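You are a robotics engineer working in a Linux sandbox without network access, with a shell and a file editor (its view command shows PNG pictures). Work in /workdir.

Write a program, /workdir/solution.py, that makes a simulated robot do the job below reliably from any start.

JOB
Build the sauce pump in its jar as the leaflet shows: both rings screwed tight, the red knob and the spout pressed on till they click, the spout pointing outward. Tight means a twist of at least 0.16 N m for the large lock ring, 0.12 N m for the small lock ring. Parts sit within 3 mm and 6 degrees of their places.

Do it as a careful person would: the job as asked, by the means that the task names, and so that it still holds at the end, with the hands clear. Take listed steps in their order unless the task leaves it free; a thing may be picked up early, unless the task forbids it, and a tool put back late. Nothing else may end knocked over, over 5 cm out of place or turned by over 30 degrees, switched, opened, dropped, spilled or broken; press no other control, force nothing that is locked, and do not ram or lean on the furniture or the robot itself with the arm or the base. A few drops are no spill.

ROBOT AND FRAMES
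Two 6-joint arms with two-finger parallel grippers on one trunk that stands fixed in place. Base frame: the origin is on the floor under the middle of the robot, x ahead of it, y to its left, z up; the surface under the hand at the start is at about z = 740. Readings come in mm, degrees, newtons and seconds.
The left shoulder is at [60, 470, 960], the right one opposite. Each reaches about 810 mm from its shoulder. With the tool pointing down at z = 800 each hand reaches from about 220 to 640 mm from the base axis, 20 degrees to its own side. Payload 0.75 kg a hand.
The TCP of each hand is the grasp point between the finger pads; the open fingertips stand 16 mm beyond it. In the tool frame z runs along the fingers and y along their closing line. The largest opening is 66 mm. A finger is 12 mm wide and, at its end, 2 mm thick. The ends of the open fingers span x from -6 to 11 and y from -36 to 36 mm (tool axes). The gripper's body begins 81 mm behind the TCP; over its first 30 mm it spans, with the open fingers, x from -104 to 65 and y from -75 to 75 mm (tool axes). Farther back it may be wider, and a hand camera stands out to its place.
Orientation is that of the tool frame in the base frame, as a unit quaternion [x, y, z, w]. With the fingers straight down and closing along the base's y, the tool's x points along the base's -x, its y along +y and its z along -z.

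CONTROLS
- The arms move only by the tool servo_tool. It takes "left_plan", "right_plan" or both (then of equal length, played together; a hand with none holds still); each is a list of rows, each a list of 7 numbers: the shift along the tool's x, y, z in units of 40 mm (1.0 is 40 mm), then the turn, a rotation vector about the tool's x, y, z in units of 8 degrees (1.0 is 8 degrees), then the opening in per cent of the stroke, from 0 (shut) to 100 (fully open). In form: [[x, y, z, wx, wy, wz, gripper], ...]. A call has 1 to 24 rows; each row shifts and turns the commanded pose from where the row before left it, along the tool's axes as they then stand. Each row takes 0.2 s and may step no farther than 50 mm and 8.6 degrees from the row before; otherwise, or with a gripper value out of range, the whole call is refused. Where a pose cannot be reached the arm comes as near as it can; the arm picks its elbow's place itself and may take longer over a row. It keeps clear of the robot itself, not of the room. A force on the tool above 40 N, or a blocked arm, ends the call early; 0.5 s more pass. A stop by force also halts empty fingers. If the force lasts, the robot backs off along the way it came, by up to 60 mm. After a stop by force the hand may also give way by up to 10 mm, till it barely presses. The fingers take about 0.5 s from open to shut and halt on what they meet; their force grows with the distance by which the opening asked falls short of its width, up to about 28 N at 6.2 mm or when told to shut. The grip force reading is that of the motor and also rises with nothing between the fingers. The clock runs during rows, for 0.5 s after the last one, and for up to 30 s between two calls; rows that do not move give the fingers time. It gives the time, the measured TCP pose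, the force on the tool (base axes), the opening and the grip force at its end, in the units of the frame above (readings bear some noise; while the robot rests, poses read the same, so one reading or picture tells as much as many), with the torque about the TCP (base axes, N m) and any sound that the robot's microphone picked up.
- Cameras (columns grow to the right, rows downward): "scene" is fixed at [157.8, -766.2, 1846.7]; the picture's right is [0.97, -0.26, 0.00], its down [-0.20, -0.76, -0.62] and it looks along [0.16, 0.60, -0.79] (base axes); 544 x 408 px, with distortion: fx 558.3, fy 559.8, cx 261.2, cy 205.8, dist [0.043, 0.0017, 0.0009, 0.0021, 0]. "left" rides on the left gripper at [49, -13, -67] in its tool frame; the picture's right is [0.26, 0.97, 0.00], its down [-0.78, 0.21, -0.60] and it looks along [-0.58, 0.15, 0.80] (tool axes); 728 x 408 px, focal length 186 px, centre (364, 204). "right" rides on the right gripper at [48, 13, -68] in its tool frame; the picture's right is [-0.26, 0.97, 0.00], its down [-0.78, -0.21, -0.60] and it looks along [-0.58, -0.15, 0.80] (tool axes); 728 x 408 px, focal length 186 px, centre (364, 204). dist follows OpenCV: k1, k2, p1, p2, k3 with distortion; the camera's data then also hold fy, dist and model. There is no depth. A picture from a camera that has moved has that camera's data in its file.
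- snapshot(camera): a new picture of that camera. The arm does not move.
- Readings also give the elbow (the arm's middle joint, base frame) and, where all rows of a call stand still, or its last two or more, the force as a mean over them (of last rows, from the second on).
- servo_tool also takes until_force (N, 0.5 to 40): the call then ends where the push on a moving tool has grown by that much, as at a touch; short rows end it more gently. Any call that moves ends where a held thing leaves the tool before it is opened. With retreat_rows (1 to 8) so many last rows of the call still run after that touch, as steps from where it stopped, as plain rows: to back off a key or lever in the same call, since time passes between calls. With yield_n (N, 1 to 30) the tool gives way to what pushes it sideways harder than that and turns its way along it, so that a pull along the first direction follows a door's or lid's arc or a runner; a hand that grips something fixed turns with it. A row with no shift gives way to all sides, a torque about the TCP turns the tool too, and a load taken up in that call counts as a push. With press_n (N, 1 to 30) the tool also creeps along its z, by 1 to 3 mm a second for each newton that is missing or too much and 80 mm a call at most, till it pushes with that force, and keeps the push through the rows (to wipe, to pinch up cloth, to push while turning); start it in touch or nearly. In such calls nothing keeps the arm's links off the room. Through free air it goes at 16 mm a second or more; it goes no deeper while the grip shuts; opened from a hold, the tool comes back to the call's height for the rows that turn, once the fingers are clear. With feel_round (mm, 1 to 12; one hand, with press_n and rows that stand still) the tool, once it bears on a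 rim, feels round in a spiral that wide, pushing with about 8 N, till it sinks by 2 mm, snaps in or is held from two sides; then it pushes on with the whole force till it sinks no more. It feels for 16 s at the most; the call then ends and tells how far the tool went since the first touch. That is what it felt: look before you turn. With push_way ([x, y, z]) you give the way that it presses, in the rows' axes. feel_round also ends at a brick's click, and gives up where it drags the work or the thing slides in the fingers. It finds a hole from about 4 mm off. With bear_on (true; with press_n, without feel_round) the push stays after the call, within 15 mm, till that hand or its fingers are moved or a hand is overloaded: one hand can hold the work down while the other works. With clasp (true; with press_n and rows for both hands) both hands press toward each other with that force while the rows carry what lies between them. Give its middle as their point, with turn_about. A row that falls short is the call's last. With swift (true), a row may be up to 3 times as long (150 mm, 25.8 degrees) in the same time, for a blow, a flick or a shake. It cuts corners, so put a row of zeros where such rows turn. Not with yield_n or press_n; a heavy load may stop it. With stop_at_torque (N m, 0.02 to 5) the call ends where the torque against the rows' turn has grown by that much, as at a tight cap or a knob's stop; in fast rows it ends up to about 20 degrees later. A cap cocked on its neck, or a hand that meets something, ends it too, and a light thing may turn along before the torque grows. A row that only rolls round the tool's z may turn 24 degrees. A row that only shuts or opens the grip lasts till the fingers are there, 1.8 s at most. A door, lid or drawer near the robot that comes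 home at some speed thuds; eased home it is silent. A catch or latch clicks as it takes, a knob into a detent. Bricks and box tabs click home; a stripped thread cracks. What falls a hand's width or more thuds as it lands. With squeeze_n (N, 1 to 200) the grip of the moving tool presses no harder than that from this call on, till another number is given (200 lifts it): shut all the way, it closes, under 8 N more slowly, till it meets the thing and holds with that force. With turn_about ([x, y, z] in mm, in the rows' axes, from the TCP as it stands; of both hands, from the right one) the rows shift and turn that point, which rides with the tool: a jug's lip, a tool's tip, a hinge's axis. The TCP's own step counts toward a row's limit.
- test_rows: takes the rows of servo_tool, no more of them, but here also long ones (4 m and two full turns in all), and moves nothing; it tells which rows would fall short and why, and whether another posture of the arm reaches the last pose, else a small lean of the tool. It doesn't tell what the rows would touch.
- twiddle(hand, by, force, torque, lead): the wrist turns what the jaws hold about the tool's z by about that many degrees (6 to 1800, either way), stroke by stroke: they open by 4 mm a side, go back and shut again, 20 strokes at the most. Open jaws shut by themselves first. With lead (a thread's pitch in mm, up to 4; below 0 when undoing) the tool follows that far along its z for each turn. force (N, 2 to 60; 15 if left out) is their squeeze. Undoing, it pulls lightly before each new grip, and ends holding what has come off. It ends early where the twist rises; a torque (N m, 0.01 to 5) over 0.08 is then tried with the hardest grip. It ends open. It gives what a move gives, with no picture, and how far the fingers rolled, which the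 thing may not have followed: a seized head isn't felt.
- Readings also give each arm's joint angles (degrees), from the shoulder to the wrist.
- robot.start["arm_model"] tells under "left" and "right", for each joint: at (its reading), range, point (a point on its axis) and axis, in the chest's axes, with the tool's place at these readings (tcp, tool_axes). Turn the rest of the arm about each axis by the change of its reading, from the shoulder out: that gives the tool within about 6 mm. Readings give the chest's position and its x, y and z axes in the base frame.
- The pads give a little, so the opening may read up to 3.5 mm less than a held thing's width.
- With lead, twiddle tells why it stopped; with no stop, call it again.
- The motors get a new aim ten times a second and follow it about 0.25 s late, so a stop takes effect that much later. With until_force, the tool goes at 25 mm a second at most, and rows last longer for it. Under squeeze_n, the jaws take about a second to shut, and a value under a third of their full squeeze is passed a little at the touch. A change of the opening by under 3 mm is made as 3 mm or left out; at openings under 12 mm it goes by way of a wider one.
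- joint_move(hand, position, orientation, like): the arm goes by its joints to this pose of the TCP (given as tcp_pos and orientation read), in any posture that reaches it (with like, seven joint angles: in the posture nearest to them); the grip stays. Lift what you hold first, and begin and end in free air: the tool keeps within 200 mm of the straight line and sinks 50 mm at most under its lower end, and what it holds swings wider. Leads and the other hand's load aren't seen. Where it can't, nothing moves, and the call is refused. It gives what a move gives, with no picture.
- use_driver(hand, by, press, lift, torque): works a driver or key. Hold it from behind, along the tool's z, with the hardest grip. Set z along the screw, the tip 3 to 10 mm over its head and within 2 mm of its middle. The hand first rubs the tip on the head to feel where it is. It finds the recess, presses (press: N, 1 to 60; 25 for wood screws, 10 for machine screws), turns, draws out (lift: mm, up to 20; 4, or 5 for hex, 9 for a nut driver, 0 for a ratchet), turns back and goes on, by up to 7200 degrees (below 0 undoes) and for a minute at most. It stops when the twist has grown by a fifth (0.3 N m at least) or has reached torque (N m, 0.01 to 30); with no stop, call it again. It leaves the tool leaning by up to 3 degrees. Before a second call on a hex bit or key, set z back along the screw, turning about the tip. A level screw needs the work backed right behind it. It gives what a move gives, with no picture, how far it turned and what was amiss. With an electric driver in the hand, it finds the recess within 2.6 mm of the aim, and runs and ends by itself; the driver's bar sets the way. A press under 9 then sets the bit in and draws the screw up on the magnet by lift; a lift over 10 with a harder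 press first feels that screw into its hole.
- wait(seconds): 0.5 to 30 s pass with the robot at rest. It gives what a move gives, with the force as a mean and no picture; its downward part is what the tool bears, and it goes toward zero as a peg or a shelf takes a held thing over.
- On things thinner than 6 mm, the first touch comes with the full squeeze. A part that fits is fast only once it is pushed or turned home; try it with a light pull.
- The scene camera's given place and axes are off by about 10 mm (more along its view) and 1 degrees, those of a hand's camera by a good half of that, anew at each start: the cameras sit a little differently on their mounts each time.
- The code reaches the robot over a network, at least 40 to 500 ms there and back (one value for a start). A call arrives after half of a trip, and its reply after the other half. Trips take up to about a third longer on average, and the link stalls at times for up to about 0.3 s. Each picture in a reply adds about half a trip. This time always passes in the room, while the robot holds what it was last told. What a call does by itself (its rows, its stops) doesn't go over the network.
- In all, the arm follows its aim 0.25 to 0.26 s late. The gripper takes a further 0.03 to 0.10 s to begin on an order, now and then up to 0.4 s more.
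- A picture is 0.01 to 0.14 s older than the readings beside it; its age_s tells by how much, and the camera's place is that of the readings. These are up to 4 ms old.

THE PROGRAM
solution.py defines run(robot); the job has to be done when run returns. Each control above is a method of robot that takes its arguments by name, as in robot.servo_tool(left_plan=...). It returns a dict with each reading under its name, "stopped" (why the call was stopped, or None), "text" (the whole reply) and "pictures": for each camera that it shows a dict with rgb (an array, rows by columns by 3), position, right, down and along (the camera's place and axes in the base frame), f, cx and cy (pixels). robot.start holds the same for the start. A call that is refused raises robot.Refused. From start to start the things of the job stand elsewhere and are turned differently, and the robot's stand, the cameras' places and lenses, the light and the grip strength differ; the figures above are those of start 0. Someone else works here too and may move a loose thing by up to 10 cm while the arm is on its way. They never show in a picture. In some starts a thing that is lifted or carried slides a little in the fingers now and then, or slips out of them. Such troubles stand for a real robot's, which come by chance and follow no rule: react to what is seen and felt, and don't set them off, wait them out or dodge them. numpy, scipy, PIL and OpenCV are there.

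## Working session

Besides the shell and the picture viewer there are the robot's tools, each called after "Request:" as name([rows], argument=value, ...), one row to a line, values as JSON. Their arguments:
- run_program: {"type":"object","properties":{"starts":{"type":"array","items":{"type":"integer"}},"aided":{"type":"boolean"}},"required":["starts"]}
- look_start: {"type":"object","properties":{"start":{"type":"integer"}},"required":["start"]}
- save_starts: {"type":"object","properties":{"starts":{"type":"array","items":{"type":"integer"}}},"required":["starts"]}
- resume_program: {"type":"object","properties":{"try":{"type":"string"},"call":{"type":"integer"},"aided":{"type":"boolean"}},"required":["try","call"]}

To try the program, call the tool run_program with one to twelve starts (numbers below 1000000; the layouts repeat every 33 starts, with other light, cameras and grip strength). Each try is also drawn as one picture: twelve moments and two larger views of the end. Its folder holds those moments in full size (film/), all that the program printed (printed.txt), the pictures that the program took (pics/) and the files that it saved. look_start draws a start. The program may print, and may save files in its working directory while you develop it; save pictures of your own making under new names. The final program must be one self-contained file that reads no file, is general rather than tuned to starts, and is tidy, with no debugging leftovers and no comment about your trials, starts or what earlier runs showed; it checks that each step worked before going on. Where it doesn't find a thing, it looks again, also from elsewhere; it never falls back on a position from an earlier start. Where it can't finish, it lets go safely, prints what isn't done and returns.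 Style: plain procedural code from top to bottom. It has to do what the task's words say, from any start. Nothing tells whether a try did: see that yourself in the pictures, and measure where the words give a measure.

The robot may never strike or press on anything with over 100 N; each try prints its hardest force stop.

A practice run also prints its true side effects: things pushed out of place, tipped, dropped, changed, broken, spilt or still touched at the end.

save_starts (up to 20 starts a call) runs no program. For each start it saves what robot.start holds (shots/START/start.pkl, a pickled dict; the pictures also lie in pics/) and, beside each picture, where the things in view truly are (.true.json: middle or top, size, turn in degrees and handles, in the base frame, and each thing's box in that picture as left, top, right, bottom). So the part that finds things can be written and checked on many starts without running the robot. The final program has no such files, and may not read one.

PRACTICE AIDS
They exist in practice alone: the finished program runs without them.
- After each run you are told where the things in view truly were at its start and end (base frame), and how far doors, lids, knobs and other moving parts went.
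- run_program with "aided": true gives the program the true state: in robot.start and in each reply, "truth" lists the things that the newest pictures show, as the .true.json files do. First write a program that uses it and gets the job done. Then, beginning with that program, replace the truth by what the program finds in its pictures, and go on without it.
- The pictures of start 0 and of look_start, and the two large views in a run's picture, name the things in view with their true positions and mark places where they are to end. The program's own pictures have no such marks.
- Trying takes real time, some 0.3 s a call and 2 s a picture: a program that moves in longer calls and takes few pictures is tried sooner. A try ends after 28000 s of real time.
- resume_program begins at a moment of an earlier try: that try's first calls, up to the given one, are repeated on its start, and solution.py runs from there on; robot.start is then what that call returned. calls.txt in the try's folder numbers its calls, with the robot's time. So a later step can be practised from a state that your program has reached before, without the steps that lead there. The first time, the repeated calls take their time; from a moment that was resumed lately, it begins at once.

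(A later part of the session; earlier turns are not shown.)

```bash
cd /workdir; wc -l src/*; cat dev/build.sh; cat dev/e18.py
```

```text
  165 src/a_kin.py
  102 src/a_shapes.py
  161 src/b_cam.py
   79 src/c_calib.py
  197 src/d_move.py
  200 src/e_plan.py
  213 src/f_find.py
  216 src/g_hand.py
  113 src/h_jar.py
  290 src/i_build.py
 1736 total
#!/bin/sh
cd /workdir; cat src/[a-y]_*.py dev/wrap.py dev/aid.py "$1" > solution.py; python3 -m py_compile solution.py
def main(robot):
    look_round(robot)
    place_jar(); checkpoint('jar')
    for name in STEPS: install(name)
    for hand in HANDS: go(hand, home_pose(hand))
    print('done')
```

```bash
cd /workdir; cat src/a_kin.py src/a_shapes.py
```

```text
"""Builds the sauce pump in its jar, step by step as the leaflet shows.

Lengths are in mm. A pose is a 4 x 4 matrix in the base frame. "True" poses are
the readings corrected by the joint offsets that the hand cameras reveal.
"""
from contextlib import suppress
from functools import cache
from itertools import islice

import cv2
import numpy as np
from scipy import ndimage
from scipy.spatial import ConvexHull, cKDTree
from scipy.spatial.transform import Rotation

HANDS = ("left", "right")
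UPPER_ARM, ELBOW_OFFSET, FOREARM, HAND = np.hypot(300, 60), np.arctan2(60, 300), 300.0, 200.0
JOINT_LOW = np.radians([-170, -100, 6, -170, 6, -170])
JOINT_HIGH = np.radians([170, 68, 172, 170, 123, 170])
STROKE = 66.0
# The robot keeps each of these points of its hand and wrist ahead of or above an edge of its own stand, given as x and z.
HAND_HULL = np.array([[x, side * y, z] for side in (1, -1) for xs, y, z in (
    ((-5, 10), 36, 16), ((-15, 15), 57, -25), ((-15, 15), 57, -52), ((-15, 15), 57, -80), ((49,), 30, -64),
    ((-85, -50, -15, 45), 39, -81), ((-85, 45), 39, -115), ((-85, 45), 39, -150)) for x in xs] + [[0, 0, -HAND]] * 2)
STAND_EDGES = np.array([[179, 825]] * (len(HAND_HULL) - 2) + [[145, 985], [215, 850]])
UP = np.array([0.0, 0.0, 1.0])

state = {"table": 740.0}
arms = {hand: {} for hand in HANDS}
places = {}
built = []


# ---------------------------------------------------------------- geometry

def turn(axis, angle):
    i, j = [(1, 2), (2, 0), (0, 1)][axis]
    matrix = np.eye(3)
    matrix[i, i] = matrix[j, j] = np.cos(angle)
    matrix[j, i] = np.sin(angle)
    matrix[i, j] = -matrix[j, i]
    return matrix


def make_pose(position, rotation=np.eye(3)):
    pose = np.eye(4)
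    pose[:3, :3], pose[:3, 3] = rotation, position
    return pose


def upright(x, y, z, yaw=0.0):
    return make_pose([x, y, z], turn(2, yaw))


def inverse(pose):
    return np.linalg.inv(pose)


def shifted(pose, shift):
    return make_pose(pose[:3, 3] + shift, pose[:3, :3])


def small_pose(values):
    return make_pose(values[:3], cv2.Rodrigues(np.array(values[3:6], float))[0])


def nudge(frame, values):
    return frame @ small_pose(values) @ inverse(frame)


def apply(pose, points):
    return np.asarray(points) @ pose[:3, :3].T + pose[:3, 3]


def unit(vectors):
    return vectors / np.maximum(np.linalg.norm(vectors, axis=-1, keepdims=True), 1e-9)


def wrap(angle):
    return (angle + np.pi) % (2 * np.pi) - np.pi


def yaw_of(pose):
    return np.arctan2(pose[1, 0], pose[0, 0])


def tilt_of(pose):
    return np.degrees(np.arccos(np.clip(pose[2, 2], -1, 1)))


def pointing(heading, lean=0.0, roll=0.0):
    """Tool axes: fingers down, leaning toward heading (degrees), the camera behind them."""
    return turn(2, np.radians(heading)) @ turn(1, np.radians(180 - lean)) @ turn(2, np.radians(roll))


def robust_fit(residuals, values, spread, scales, prior=None):
    """Gauss-Newton with Cauchy weights of the given scales and a Gaussian prior."""
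    values, spread = np.array(values, float), np.asarray(spread, float)
    prior = values.copy() if prior is None else prior
    for scale in scales:
        miss = residuals(values)
        slopes = np.array([(residuals(values + step) - miss) / 1e-4 for step in np.diag(spread * 1e-4)]).T
        weights = 1 / (scale ** 2 + miss ** 2)
        normal = slopes.T @ (slopes * weights[:, None]) + np.eye(len(values))
        values -= spread * np.linalg.solve(normal, slopes.T @ (miss * weights) + (values - prior) / spread)
    return values, spread * np.sqrt(np.diag(np.linalg.inv(normal)))


# ---------------------------------------------------------------- the arms

def forward(hand, joints):
    forearm = turn(2, joints[0]) @ turn(1, joints[1] + joints[2])
    rotation = forearm @ turn(2, joints[3]) @ turn(1, joints[4]) @ turn(2, joints[5])
    return make_pose(elbow_of(hand, joints) + FOREARM * forearm[:, 2] + HAND * rotation[:, 2], rotation)


def elbow_of(hand, joints):
    slope = joints[1] + ELBOW_OFFSET
    way = [np.sin(slope) * np.cos(joints[0]), np.sin(slope) * np.sin(joints[0]), np.cos(slope)]
    return arms[hand]["shoulder"] + UPPER_ARM * np.array(way)


def joints_for(hand, pose):
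    wrist = pose[:3, 3] - HAND * pose[:3, 2] - arms[hand]["shoulder"]
    span = min(np.linalg.norm(wrist), UPPER_ARM + FOREARM)
    waist = np.arctan2(wrist[1], wrist[0])
    rise = np.arccos(np.clip((UPPER_ARM ** 2 + span ** 2 - FOREARM ** 2) / (2 * UPPER_ARM * span), -1, 1))
    bend = np.arccos(np.clip((span ** 2 - UPPER_ARM ** 2 - FOREARM ** 2) / (2 * UPPER_ARM * FOREARM), -1, 1))
    shoulder = np.arctan2(np.hypot(*wrist[:2]), wrist[2]) - rise - ELBOW_OFFSET
    elbow = bend + ELBOW_OFFSET
    rest = (turn(2, waist) @ turn(1, shoulder + elbow)).T @ pose[:3, :3]
    return np.array([waist, shoulder, elbow, np.arctan2(rest[1, 2], rest[0, 2]),
                     np.arccos(np.clip(rest[2, 2], -1, 1)), np.arctan2(rest[2, 1], -rest[2, 0])])


def readings_for(hand, pose):
    """The joint readings at which the hand truly has this pose."""
    return joints_for(hand, shifted(pose, -arms[hand]["base"])) - arms[hand]["offsets"]


def reach_margin(hand, pose):
    """Degrees to the nearest joint limit, to the stretched elbow or to the robot's stand; below 0 out of reach."""
    joints = readings_for(hand, pose)
    stretch = joints[2] + min(arms[hand]["offsets"][2], 0) - ELBOW_OFFSET - np.radians(11)
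    margin = np.degrees(min(stretch, (joints - JOINT_LOW).min(), (JOINT_HIGH - joints).min()))
    if pose[0, 3] < 450:
        beyond = apply(forward(hand, joints), HAND_HULL)[:, [0, 2]] - STAND_EDGES
        margin = min(margin, (np.linalg.norm(beyond.clip(0), axis=1).min() - 4) / 3)
    return margin


def read_pose(reply, hand):
    return make_pose(reply[hand + "_tcp_pos"], Rotation.from_quat(reply[hand + "_orientation"]).as_matrix())


def true_pose(hand, joints=None):
    joints = arms[hand]["joints"] if joints is None else joints
    return shifted(forward(hand, joints + arms[hand]["offsets"]), arms[hand]["base"])


def camera_pose(picture):
    axes = np.column_stack([picture["right"], picture["down"], picture["along"]])
    return make_pose(picture["position"], Rotation.from_matrix(axes).as_matrix())


# ---------------------------------------------------------------- shapes

def outline(half_x, half_y, corner, z, x=0.0):
    """A closed rectangle with round corners, lying level."""
    angles = (np.arange(33) + 0.5) * np.pi / 16
    way = np.column_stack([np.cos(angles), np.sin(angles)])
    flat = np.sign(way) * [half_x - corner, half_y - corner] + corner * 1.003 * way + [x, 0]
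    return np.column_stack([flat, np.full(33, float(z))])


def circle(radius, z, x=0.0):
    return outline(radius, radius, radius, z, x)


def solid(low, high):
    """The convex body between two rings of corners, with its planes: the sides first, then both ends."""
    if np.allclose(low[0], low[-1]):
        low, high = low[:-1], high[:-1]
    normals = np.cross(np.roll(low, -1, 0) - low + np.roll(high, -1, 0) - high, high - low)
    ends = [np.cross(ring[len(ring) // 4] - ring[0], ring[len(ring) // 2] - ring[0]) for ring in (low, high)]
    normals, through = unit(np.vstack([normals, *ends])), np.vstack([low, low[0], high[0]])
    normals *= np.sign(((through - (low + high).mean(0) / 2) * normals).sum(1))[:, None]
    return {"rings": (low, high), "planes": np.column_stack([normals, -(normals * through).sum(1)])}


def slab(half_x, half_y, corner, low, high, x=0.0):
    return solid(outline(half_x, half_y, corner, low, x), outline(half_x, half_y, corner, high, x))


def post(radius, low, high, x=0.0):
    return slab(radius, radius, radius, low, high, x)


def pipe(radius, start, end):
    axes = Rotation.align_vectors(np.subtract(end, start), UP)[0].as_matrix()
    return solid(*(circle(radius, 0) @ axes.T + point for point in (start, end)))


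def block(x, y, z):
    return solid(*(np.array([[x[i], y[j], height] for i, j in ((0, 0), (1, 0), (1, 1), (0, 1))], float) for height in z))


def rims(*solids):
    return [np.vstack([ring, ring[:1]]) for piece in solids for ring in piece["rings"]]


def make_shape(solids, lines=(), sides=None, clear=(), **more):
    """solids hide what is behind them, clear ones only stand in the way; lines and sides show as edges."""
    bulk = [*solids, *clear]
    corners = np.vstack([ring for piece in bulk for ring in piece["rings"]])
    return {"solids": solids, "lines": list(lines), "sides": solids if sides is None else sides, "bulk": bulk,
            "corners": corners, "middle": (corners.min(0) + corners.max(0)) / 2, "channels": np.float32([1, 1, 0.6]), **more}


def turned_shape(steps, hole=None, **more):
    """A round part from its steps, each (radius, low, high), and the hole in its top."""
    solids = [post(*step) for step in steps]
    return make_shape(solids, rims(*solids) + ([circle(hole, steps[-1][2])] if hole else []), **more)


def ball_shape(radius):
    return make_shape([post(0.85 * radius, 0, 2 * radius)], sides=[], mirror=radius, channels=np.float32([0, 2, 1]))


LARGE_TUBE, SMALL_TUBE, TUBE_TOP = -30.0, 36.3, 132.0
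SPOUT_BEND = [(0, 0, 33), (0, 0, 48), (3.5, 0, 56.5), (12, 0, 60), (47, 0, 60), (56, 0, 56.5), (68.5, 0, 40)]

SHAPES = {
    "jar": make_shape([slab(80, 55, 19, 0, 10.2)], rims(slab(80, 55, 19, 0, 10.2)) + [outline(69.4, 44.4, 12, 112)],
                      clear=[slab(70, 45, 12, 0, 112)]),
    "body": make_shape([slab(52, 21, 11, 0, 14), post(18, 14, TUBE_TOP, LARGE_TUBE), post(11.5, 14, TUBE_TOP, SMALL_TUBE)],
                       [outline(52, 21, 11, 14), circle(18, TUBE_TOP, LARGE_TUBE), circle(14.8, TUBE_TOP, LARGE_TUBE),
                        circle(11.5, TUBE_TOP, SMALL_TUBE), circle(8.9, TUBE_TOP, SMALL_TUBE)], []),
    "large ball": ball_shape(9.5),
    "small ball": ball_shape(7),
    "spring": turned_shape([(13.7, 0, 45)]),
    "rod": make_shape([post(14.7, 0, 10), post(5, 10, 113.5)], rims(post(14.7, 0, 10)) + [circle(3.7, 115)]),
    "lid": make_shape([slab(72, 47, 13.5, 5, 9), slab(57, 25, 12, 9, 22, -1)],
                      rims(slab(72, 47, 13.5, 5, 9)) + [outline(57, 25, 12, 22, -1), circle(18.8, 22, LARGE_TUBE),
                                                        circle(12.2, 22, SMALL_TUBE)], [], clear=[slab(66, 41, 10, 0, 5)]),
    "bush": turned_shape([(14, 0, 7.3), (17.5, 7.3, 10.7), (8.6, 10.7, 22.7)], 5.5),
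    "large ring": turned_shape([(23.5, 0, 28)], 10.1),
    "small ring": turned_shape([(16.7, 0, 15)], 12.2),
    "first collar": turned_shape([(12, 0, 10.3)], 5.3),
    "second collar": turned_shape([(12, 0, 10.3)], 5.3),
    "spout": make_shape([post(7.5, 0, 16), post(11.5, 16, 31)] + [pipe(6, *ends) for ends in zip(SPOUT_BEND, SPOUT_BEND[1:])],
                        rims(post(11.5, 16, 31)) + [circle(7.5, 0)]),
    "knob": make_shape([post(19.8, 0, 16.5), solid(circle(19.8, 16.5), circle(9, 21.5))], rims(post(19.8, 0, 16.5)),
                       [post(19.8, 0, 16.5)]),
    "drying block": make_shape([slab(80, 25, 6, 0, 20)], rims(slab(80, 25, 6, 0, 20)), []),
}
ROUND = [name for name in SHAPES if name not in ("jar", "body", "lid", "spout", "drying block")]

# Sections of a finger from its tip back: z, then x from back to front, then y from the inner face out.
FINGER = [(15, -1.2, 8.1, 0, 1.5), (-25, -15.6, 16.4, 3.9, 19.3), (-42, -22, 21, 5.6, 29), (-60, -28, 21, 7.3, 29),
          (-81, -28, 20, 7.3, 29)]
FINGER_EDGES = [(-24.44, 6.37, -50), (-1.13, 0, 14.71), (8.05, 0.17, 15.13), (8.05, 1.38, 15.13), (16.26, 19.19, -25)]
PAD = np.array([2.0, 0, 11])
# The bulky parts of a hand: its camera, its body and its wrist.
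PALM = [block((28, 66), (-34, 34), (-81, -56)), block((-104, 65), (-75, 75), (-150, -81)), block((-45, 45), (-45, 45), (-240, -150))]
```

```bash
cd /workdir; cat src/b_cam.py src/c_calib.py
```

```text
# ---------------------------------------------------------------- pictures

def place_view(view):
    view["tool"] = true_pose(view["hand"], view["joints"])
    view["pose"] = view["tool"] @ arms[view["hand"]]["mount"]
    return view


def pixel_rays(view, pixels):
    flat = (np.asarray(pixels, float) - view["centre"]) / view["f"]
    return unit(np.concatenate([flat, np.ones_like(flat[..., :1])], -1))


def project(view, points):
    local = (points - view["pose"][:3, 3]) @ view["pose"][:3, :3]
    return local[..., :2] / np.maximum(local[..., 2:], 1e-3) * view["f"] + view["centre"]


def sample(image, pixels):
    pixels = pixels.astype(np.float32)
    return cv2.remap(image, pixels[..., 0], pixels[..., 1], cv2.INTER_LINEAR, borderMode=cv2.BORDER_REPLICATE)


def tones(view):
    """The picture as log brightness, green over red and green over blue."""
    if "tones" not in view:
        red, green, blue = np.log(cv2.GaussianBlur(view["rgb"].astype(np.float32), (0, 0), 0.6) + 25).transpose(2, 0, 1)
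        view["tones"] = np.dstack([0.3 * red + 0.5 * green + 0.2 * blue, green - red, green - blue])
    return view["tones"]


@cache
def finger_solids(width):
    solids = []
    for side in (1, -1):
        rings = [np.array([[x, side * (width / 2 + y), z] for x, y in
                           ((back, inner), (front, inner), (front, outer), (back, outer))])
                 for z, back, front, inner, outer in FINGER]
        solids += [solid(low, high) for low, high in zip(rings[1:], rings)]
    return solids


def mask_of(view, things):
    """1 where the picture shows something else than the things, each given as (pose, solids)."""
    mask = np.ones(view["rgb"].shape[:2], np.uint8)
    for pose, solids in things:
        for piece in solids:
            corners = apply(pose, np.vstack(piece["rings"]))
            corners = project(view, corners[(corners - view["pose"][:3, 3]) @ view["pose"][:3, 2] > 1])
            if len(corners):
                cv2.fillConvexPoly(mask, cv2.convexHull(np.clip(corners, -9000, 9000).round().astype(np.int32)), 0)
    return cv2.erode(mask, np.ones((7, 7)))


def finger_mask(view):
    if "clear" not in view:
        view["clear"] = mask_of(view, [(view["tool"], finger_solids(view["width"]))])
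    return view["clear"]


# ---------------------------------------------------------------- fitting shapes to edges

def hidden(points, eye, solids, margin):
    """Which points have one of the convex solids, grown by the margin, between them and the eye."""
    result = np.zeros(len(points), bool)
    for piece in solids:
        normals, offsets = piece["planes"][:, :3], piece["planes"][:, 3] - margin
        here, there = points @ normals.T + offsets, normals @ eye + offsets
        share = here / np.where(here == there, 1e-9, here - there)
        result |= np.where(here > there, share, 0).max(1).clip(0) < np.where(here <= there, share, 1).min(1).clip(None, 1)
    return result


def along(line, spacing):
    """Evenly spaced points of a polyline, with its direction at each."""
    lengths = np.r_[0, np.cumsum(np.linalg.norm(np.diff(line, axis=0), axis=1))]
    count = int(np.clip(lengths[-1] / spacing, 2, 70))
    places = (np.arange(count) + 0.5) / count * lengths[-1]
    before, after = (np.array([np.interp(places + step, lengths, axis) for axis in line.T]).T for step in (-0.5, 0.5))
    return np.hstack([(before + after) / 2, unit(after - before)])


def visible_edges(shape, pose, view, names):
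    """Points and directions of the shape's edges that the view can show, in the shape's frame."""
    eye = apply(inverse(pose), view["pose"][:3, 3])
    spacing = max(1.5, 3 * np.linalg.norm(eye - shape["middle"]) / view["f"])
    lines = list(shape["lines"])
    for piece in shape["sides"]:
        low, high = piece["rings"]
        facing = piece["planes"][:-2] @ np.r_[eye, 1] > 0
        lines += [np.array([low[k], high[k]]) for k in np.flatnonzero(facing != np.roll(facing, 1))]
    if "mirror" in shape:
        axis = unit(unit(eye - shape["middle"]) + pose[2, :3])
        lines.append(shape["middle"] + shape["mirror"] * (0.6 * axis + Rotation.align_vectors(axis, UP)[0].apply(circle(0.8, 0))))
    edges = np.vstack([along(line, spacing) for line in lines])
    if "mirror" not in shape:
        edges = edges[~hidden(edges[:, :3], eye, shape["solids"], -0.25)]
    for name, (place, solids) in {"fingers": (view["tool"], finger_solids(view["width"])), **view["things"]}.items():
        if name not in names:
            local = inverse(place)
            edges = edges[~hidden(apply(local @ pose, edges[:, :3]), apply(local, view["pose"][:3, 3]), solids, 0.7)]
    pixels = project(view, apply(pose, edges[:, :3]))
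    return edges[((pixels > 3) & (pixels < np.array(view["rgb"].shape[1::-1]) - 4)).all(1)]


def edge_profiles(shape, pose, view, names, reach, frame):
    """For each edge point: how its picture moves with the pose, and the contrast across the edge."""
    edges = visible_edges(shape, pose, view, names)
    points = edges[:, :3]
    pixels = project(view, apply(pose, points))
    way = unit(project(view, apply(pose, points + 0.1 * edges[:, 3:])) - pixels)
    across = way[:, ::-1] * [1, -1]
    slopes = [((project(view, apply(pose @ nudge(frame, step), points)) - pixels) * across).sum(1) / 1e-4
              for step in np.eye(6) * 1e-4]
    steps = np.arange(-2 * reach - 1, 2 * reach + 2) / 2
    if len(points) == 0:
        return np.zeros((0, 6)), np.zeros((0, len(steps) - 2))
    places = pixels[:, None] + across[:, None] * steps[:, None]
    values = sum(sample(tones(view), places + shift * way[:, None]) for shift in (-1, 0, 1)) / 3
    return np.array(slopes).T, np.linalg.norm((values[:, 2:] - values[:, :-2]) * shape["channels"], axis=2)


def fit_edges(shape, poses, views, spread, names, search=20, frame=np.eye(4)):
    """Moves the shape of the named things, posed for each view, onto the edges in the pictures.

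    spread is how far it may be off, along and about the frame's axes. Returns the
    correction, the share of edge points that were found, and their number.
    """
    spread, moved = np.asarray(spread, float) + 1e-6, np.zeros(6)
    random = np.random.default_rng(0)
    for stage, reach in enumerate((search, 5, 4) if search else (5, 4)):
        found = [edge_profiles(shape, pose @ nudge(frame, moved), view, names, reach, frame)
                 for pose, view in zip(poses, views)]
        slopes, contrast = np.vstack([f[0] for f in found]) * spread, np.vstack([f[1] for f in found])
        if len(slopes) < 8:
            return np.eye(4), 0.0, 0
        strength = contrast ** 2 / (contrast ** 2 + 0.07 ** 2)
        rows, offsets, guess = np.arange(len(slopes)), np.arange(-2 * reach, 2 * reach + 1) / 2, np.zeros(6)
        if search and stage == 0:
            some = rows[:: 1 + len(rows) // 400]
            crowd = np.zeros((1, 6))
            for width, blur in ((1, reach / 4), (0.4, reach / 6), (0.15, reach / 12), (0.05, 1)):
                smooth = ndimage.gaussian_filter1d(strength, blur) - ndimage.gaussian_filter1d(strength, 4 * blur + 4)
                smooth[:, [0, -1]] = 0
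                crowd = np.vstack([crowd, np.resize(crowd, (900, 6)) + width * random.normal(size=(900, 6))])
                columns = np.clip(2 * (crowd @ slopes[some].T + reach) + 0.5, 0, 4 * reach).astype(int)
                crowd = crowd[np.argsort(0.002 * (crowd ** 2).sum(1) - smooth[some, columns].mean(1))[:20]]
            guess = crowd[0]
        for scale in (1.5, 1.0, 0.7, 0.7):
            weighted = np.sqrt(contrast) * np.exp(-0.5 * ((offsets - (slopes @ guess)[:, None]) / (1.5 * scale)) ** 2)
            weighted[:, 1:-1] *= (contrast[:, 1:-1] >= contrast[:, 2:]) & (contrast[:, 1:-1] > contrast[:, :-2])
            best = weighted[:, 1:-1].argmax(1) + 1
            before, peak, after = (contrast[rows, best + k] for k in (-1, 0, 1))
            target = offsets[best] + np.clip(0.25 * (after - before) / np.maximum(2 * peak - before - after, 1e-6), -0.3, 0.3)
            support = strength[rows, best] / (1 + ((target - slopes @ guess) / scale) ** 2) ** 2
            weights = support * 0.5
            guess = np.linalg.solve(slopes.T @ (slopes * weights[:, None]) + np.eye(6), slopes.T @ (weights * target) - moved / spread)
        moved += guess * spread
    return nudge(frame, moved), support.mean(), len(support)


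# ---------------------------------------------------------------- calibration

def find_mount(hand, views):
    """Finds where the camera sits on the hand from the outline of the fingers."""
    line = np.array(FINGER_EDGES) + [0, views[0]["width"] / 2, 0]
    lines = [piece * [1, side, 1] for side in (1, -1) for piece in (line[:2], line[1:3], line[3:])]
    shape = {**make_shape(finger_solids(views[0]["width"]), lines, []), "solids": []}
    tries = [(start, *fit_edges(shape, [view["tool"] @ start for view in views], views, [4, 4, 4] + [0.007] * 3, ["fingers"], 40))
             for start in map(make_pose, [np.zeros(3), *(6 * np.eye(3)), *(-6 * np.eye(3))])]
    start, correction, share, _ = max(tries, key=lambda found: found[2])
    arms[hand]["mount"] = inverse(start @ correction) @ arms[hand]["mount"]
    return share


def find_features(view, pitch):
    """SIFT features of the picture as a camera would see it that looks ahead and down by the pitch."""
    size, focal = 900, 290.0
    axes = (turn(1, np.radians(90 + pitch)) @ turn(2, -np.pi / 2)).T @ view["pose"][:3, :3]
    flat = (np.dstack(np.meshgrid(np.arange(size), np.arange(size))) - size / 2) / focal
    rays = np.dstack([flat, np.ones((size, size))]) @ axes
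    pixels = (rays[..., :2] / np.maximum(rays[..., 2:], 1e-3) * view["f"] + view["centre"]).astype(np.float32)
    grey = cv2.remap(cv2.cvtColor(view["rgb"], cv2.COLOR_RGB2GRAY), pixels, None, cv2.INTER_CUBIC)
    mask = cv2.erode(cv2.remap(finger_mask(view), pixels, None, cv2.INTER_NEAREST), np.ones((11, 11)))
    sift = cv2.SIFT_create(900, contrastThreshold=0.025)
    points = {point.pt: cv2.KeyPoint(*point.pt, point.size, 0, point.response, point.octave) for point in sift.detect(grey, mask)}
    points, words = sift.compute(grey, [point for point in points.values() if point.size > 2.2])
    if words is None:
        return np.zeros((0, 3)), np.zeros((0, 128), np.float32)
    flat = (np.array([point.pt for point in points]) - 0.25 - size / 2) / focal
    return unit(np.column_stack([flat, np.ones(len(flat))]) @ axes), np.sqrt(words / words.sum(1, keepdims=True).clip(1))


def plane_miss(first, second, baseline):
    """How far two rays are from meeting, as an angle."""
    across_first, across_second = np.cross(baseline, first), np.cross(baseline, second)
    size = np.sqrt((across_first ** 2).sum(-1) + (across_second ** 2).sum(-1))
    return (across_first * second).sum(-1) / np.maximum(size, 1e-9)


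def match_features(views, features):
    pairs = []
    for i in range(len(views)):
        for j in range(i):
            (rays_i, words_i), (rays_j, words_j) = features[i], features[j]
            pose_i, pose_j = views[i]["pose"], views[j]["pose"]
            if min(len(rays_i), len(rays_j)) < 10 or not 30 < np.linalg.norm(pose_i[:3, 3] - pose_j[:3, 3]) < 450:
                continue
            likeness = words_i @ words_j.T
            rows, best = np.arange(len(rays_i)), likeness.argmax(1)
            top, mutual = likeness[rows, best], likeness.argmax(0)[best] == rows
            likeness[rows, best] = 0
            miss = plane_miss(rays_i @ pose_i[:3, :3].T, rays_j[best] @ pose_j[:3, :3].T, pose_j[:3, 3] - pose_i[:3, 3])
            good = np.flatnonzero(mutual & (1 - top < 0.5 * (1 - likeness.max(1))) & (top > 0.92) & (abs(miss) < 0.2))
            pairs += [(i, j, *rays_i[k], *rays_j[best[k]]) for k in good[:: 1 + len(good) // 80]]
    return np.array(pairs).reshape(-1, 8)


def calibrate(views):
    """Finds the joint offsets with which the rays of matched features meet; returns how many do."""
    for hand in HANDS:
        find_mount(hand, [place_view(view) for view in views if view["hand"] == hand][:6])
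    mounts = [arms[hand]["mount"] for hand in HANDS]
    pairs = np.vstack([match_features(views, [find_features(place_view(view), pitch) for view in views]) for pitch in (30, 90)])
    first, second = pairs[:, 0].astype(int), pairs[:, 1].astype(int)

    def misses(values):
        for hand, mount, own in zip(HANDS, mounts, values.reshape(2, -1)):
            arms[hand].update(offsets=own[:6], mount=mount @ small_pose(own[6:12]), base=own[12:])
        poses = np.array([place_view(view)["pose"] for view in views])
        return plane_miss(np.einsum("nij,nj->ni", poses[first, :3, :3], pairs[:, 2:5]),
                          np.einsum("nij,nj->ni", poses[second, :3, :3], pairs[:, 5:8]),
                          poses[second, :3, 3] - poses[first, :3, 3])

    spread = np.tile(np.r_[np.radians([1, 0.2, 0.2, 2.5, 2.5, 2.5]), [0.3] * 3, np.radians([0.15] * 3), [1.5] * 3], 2)
    values, _ = robust_fit(misses, np.zeros(30), spread / 8, np.r_[np.geomspace(0.06, 0.002, 14), [0.002] * 4])
    state["calibration"] = values, misses(values)
    return (abs(misses(values)) < 0.003).sum()
```

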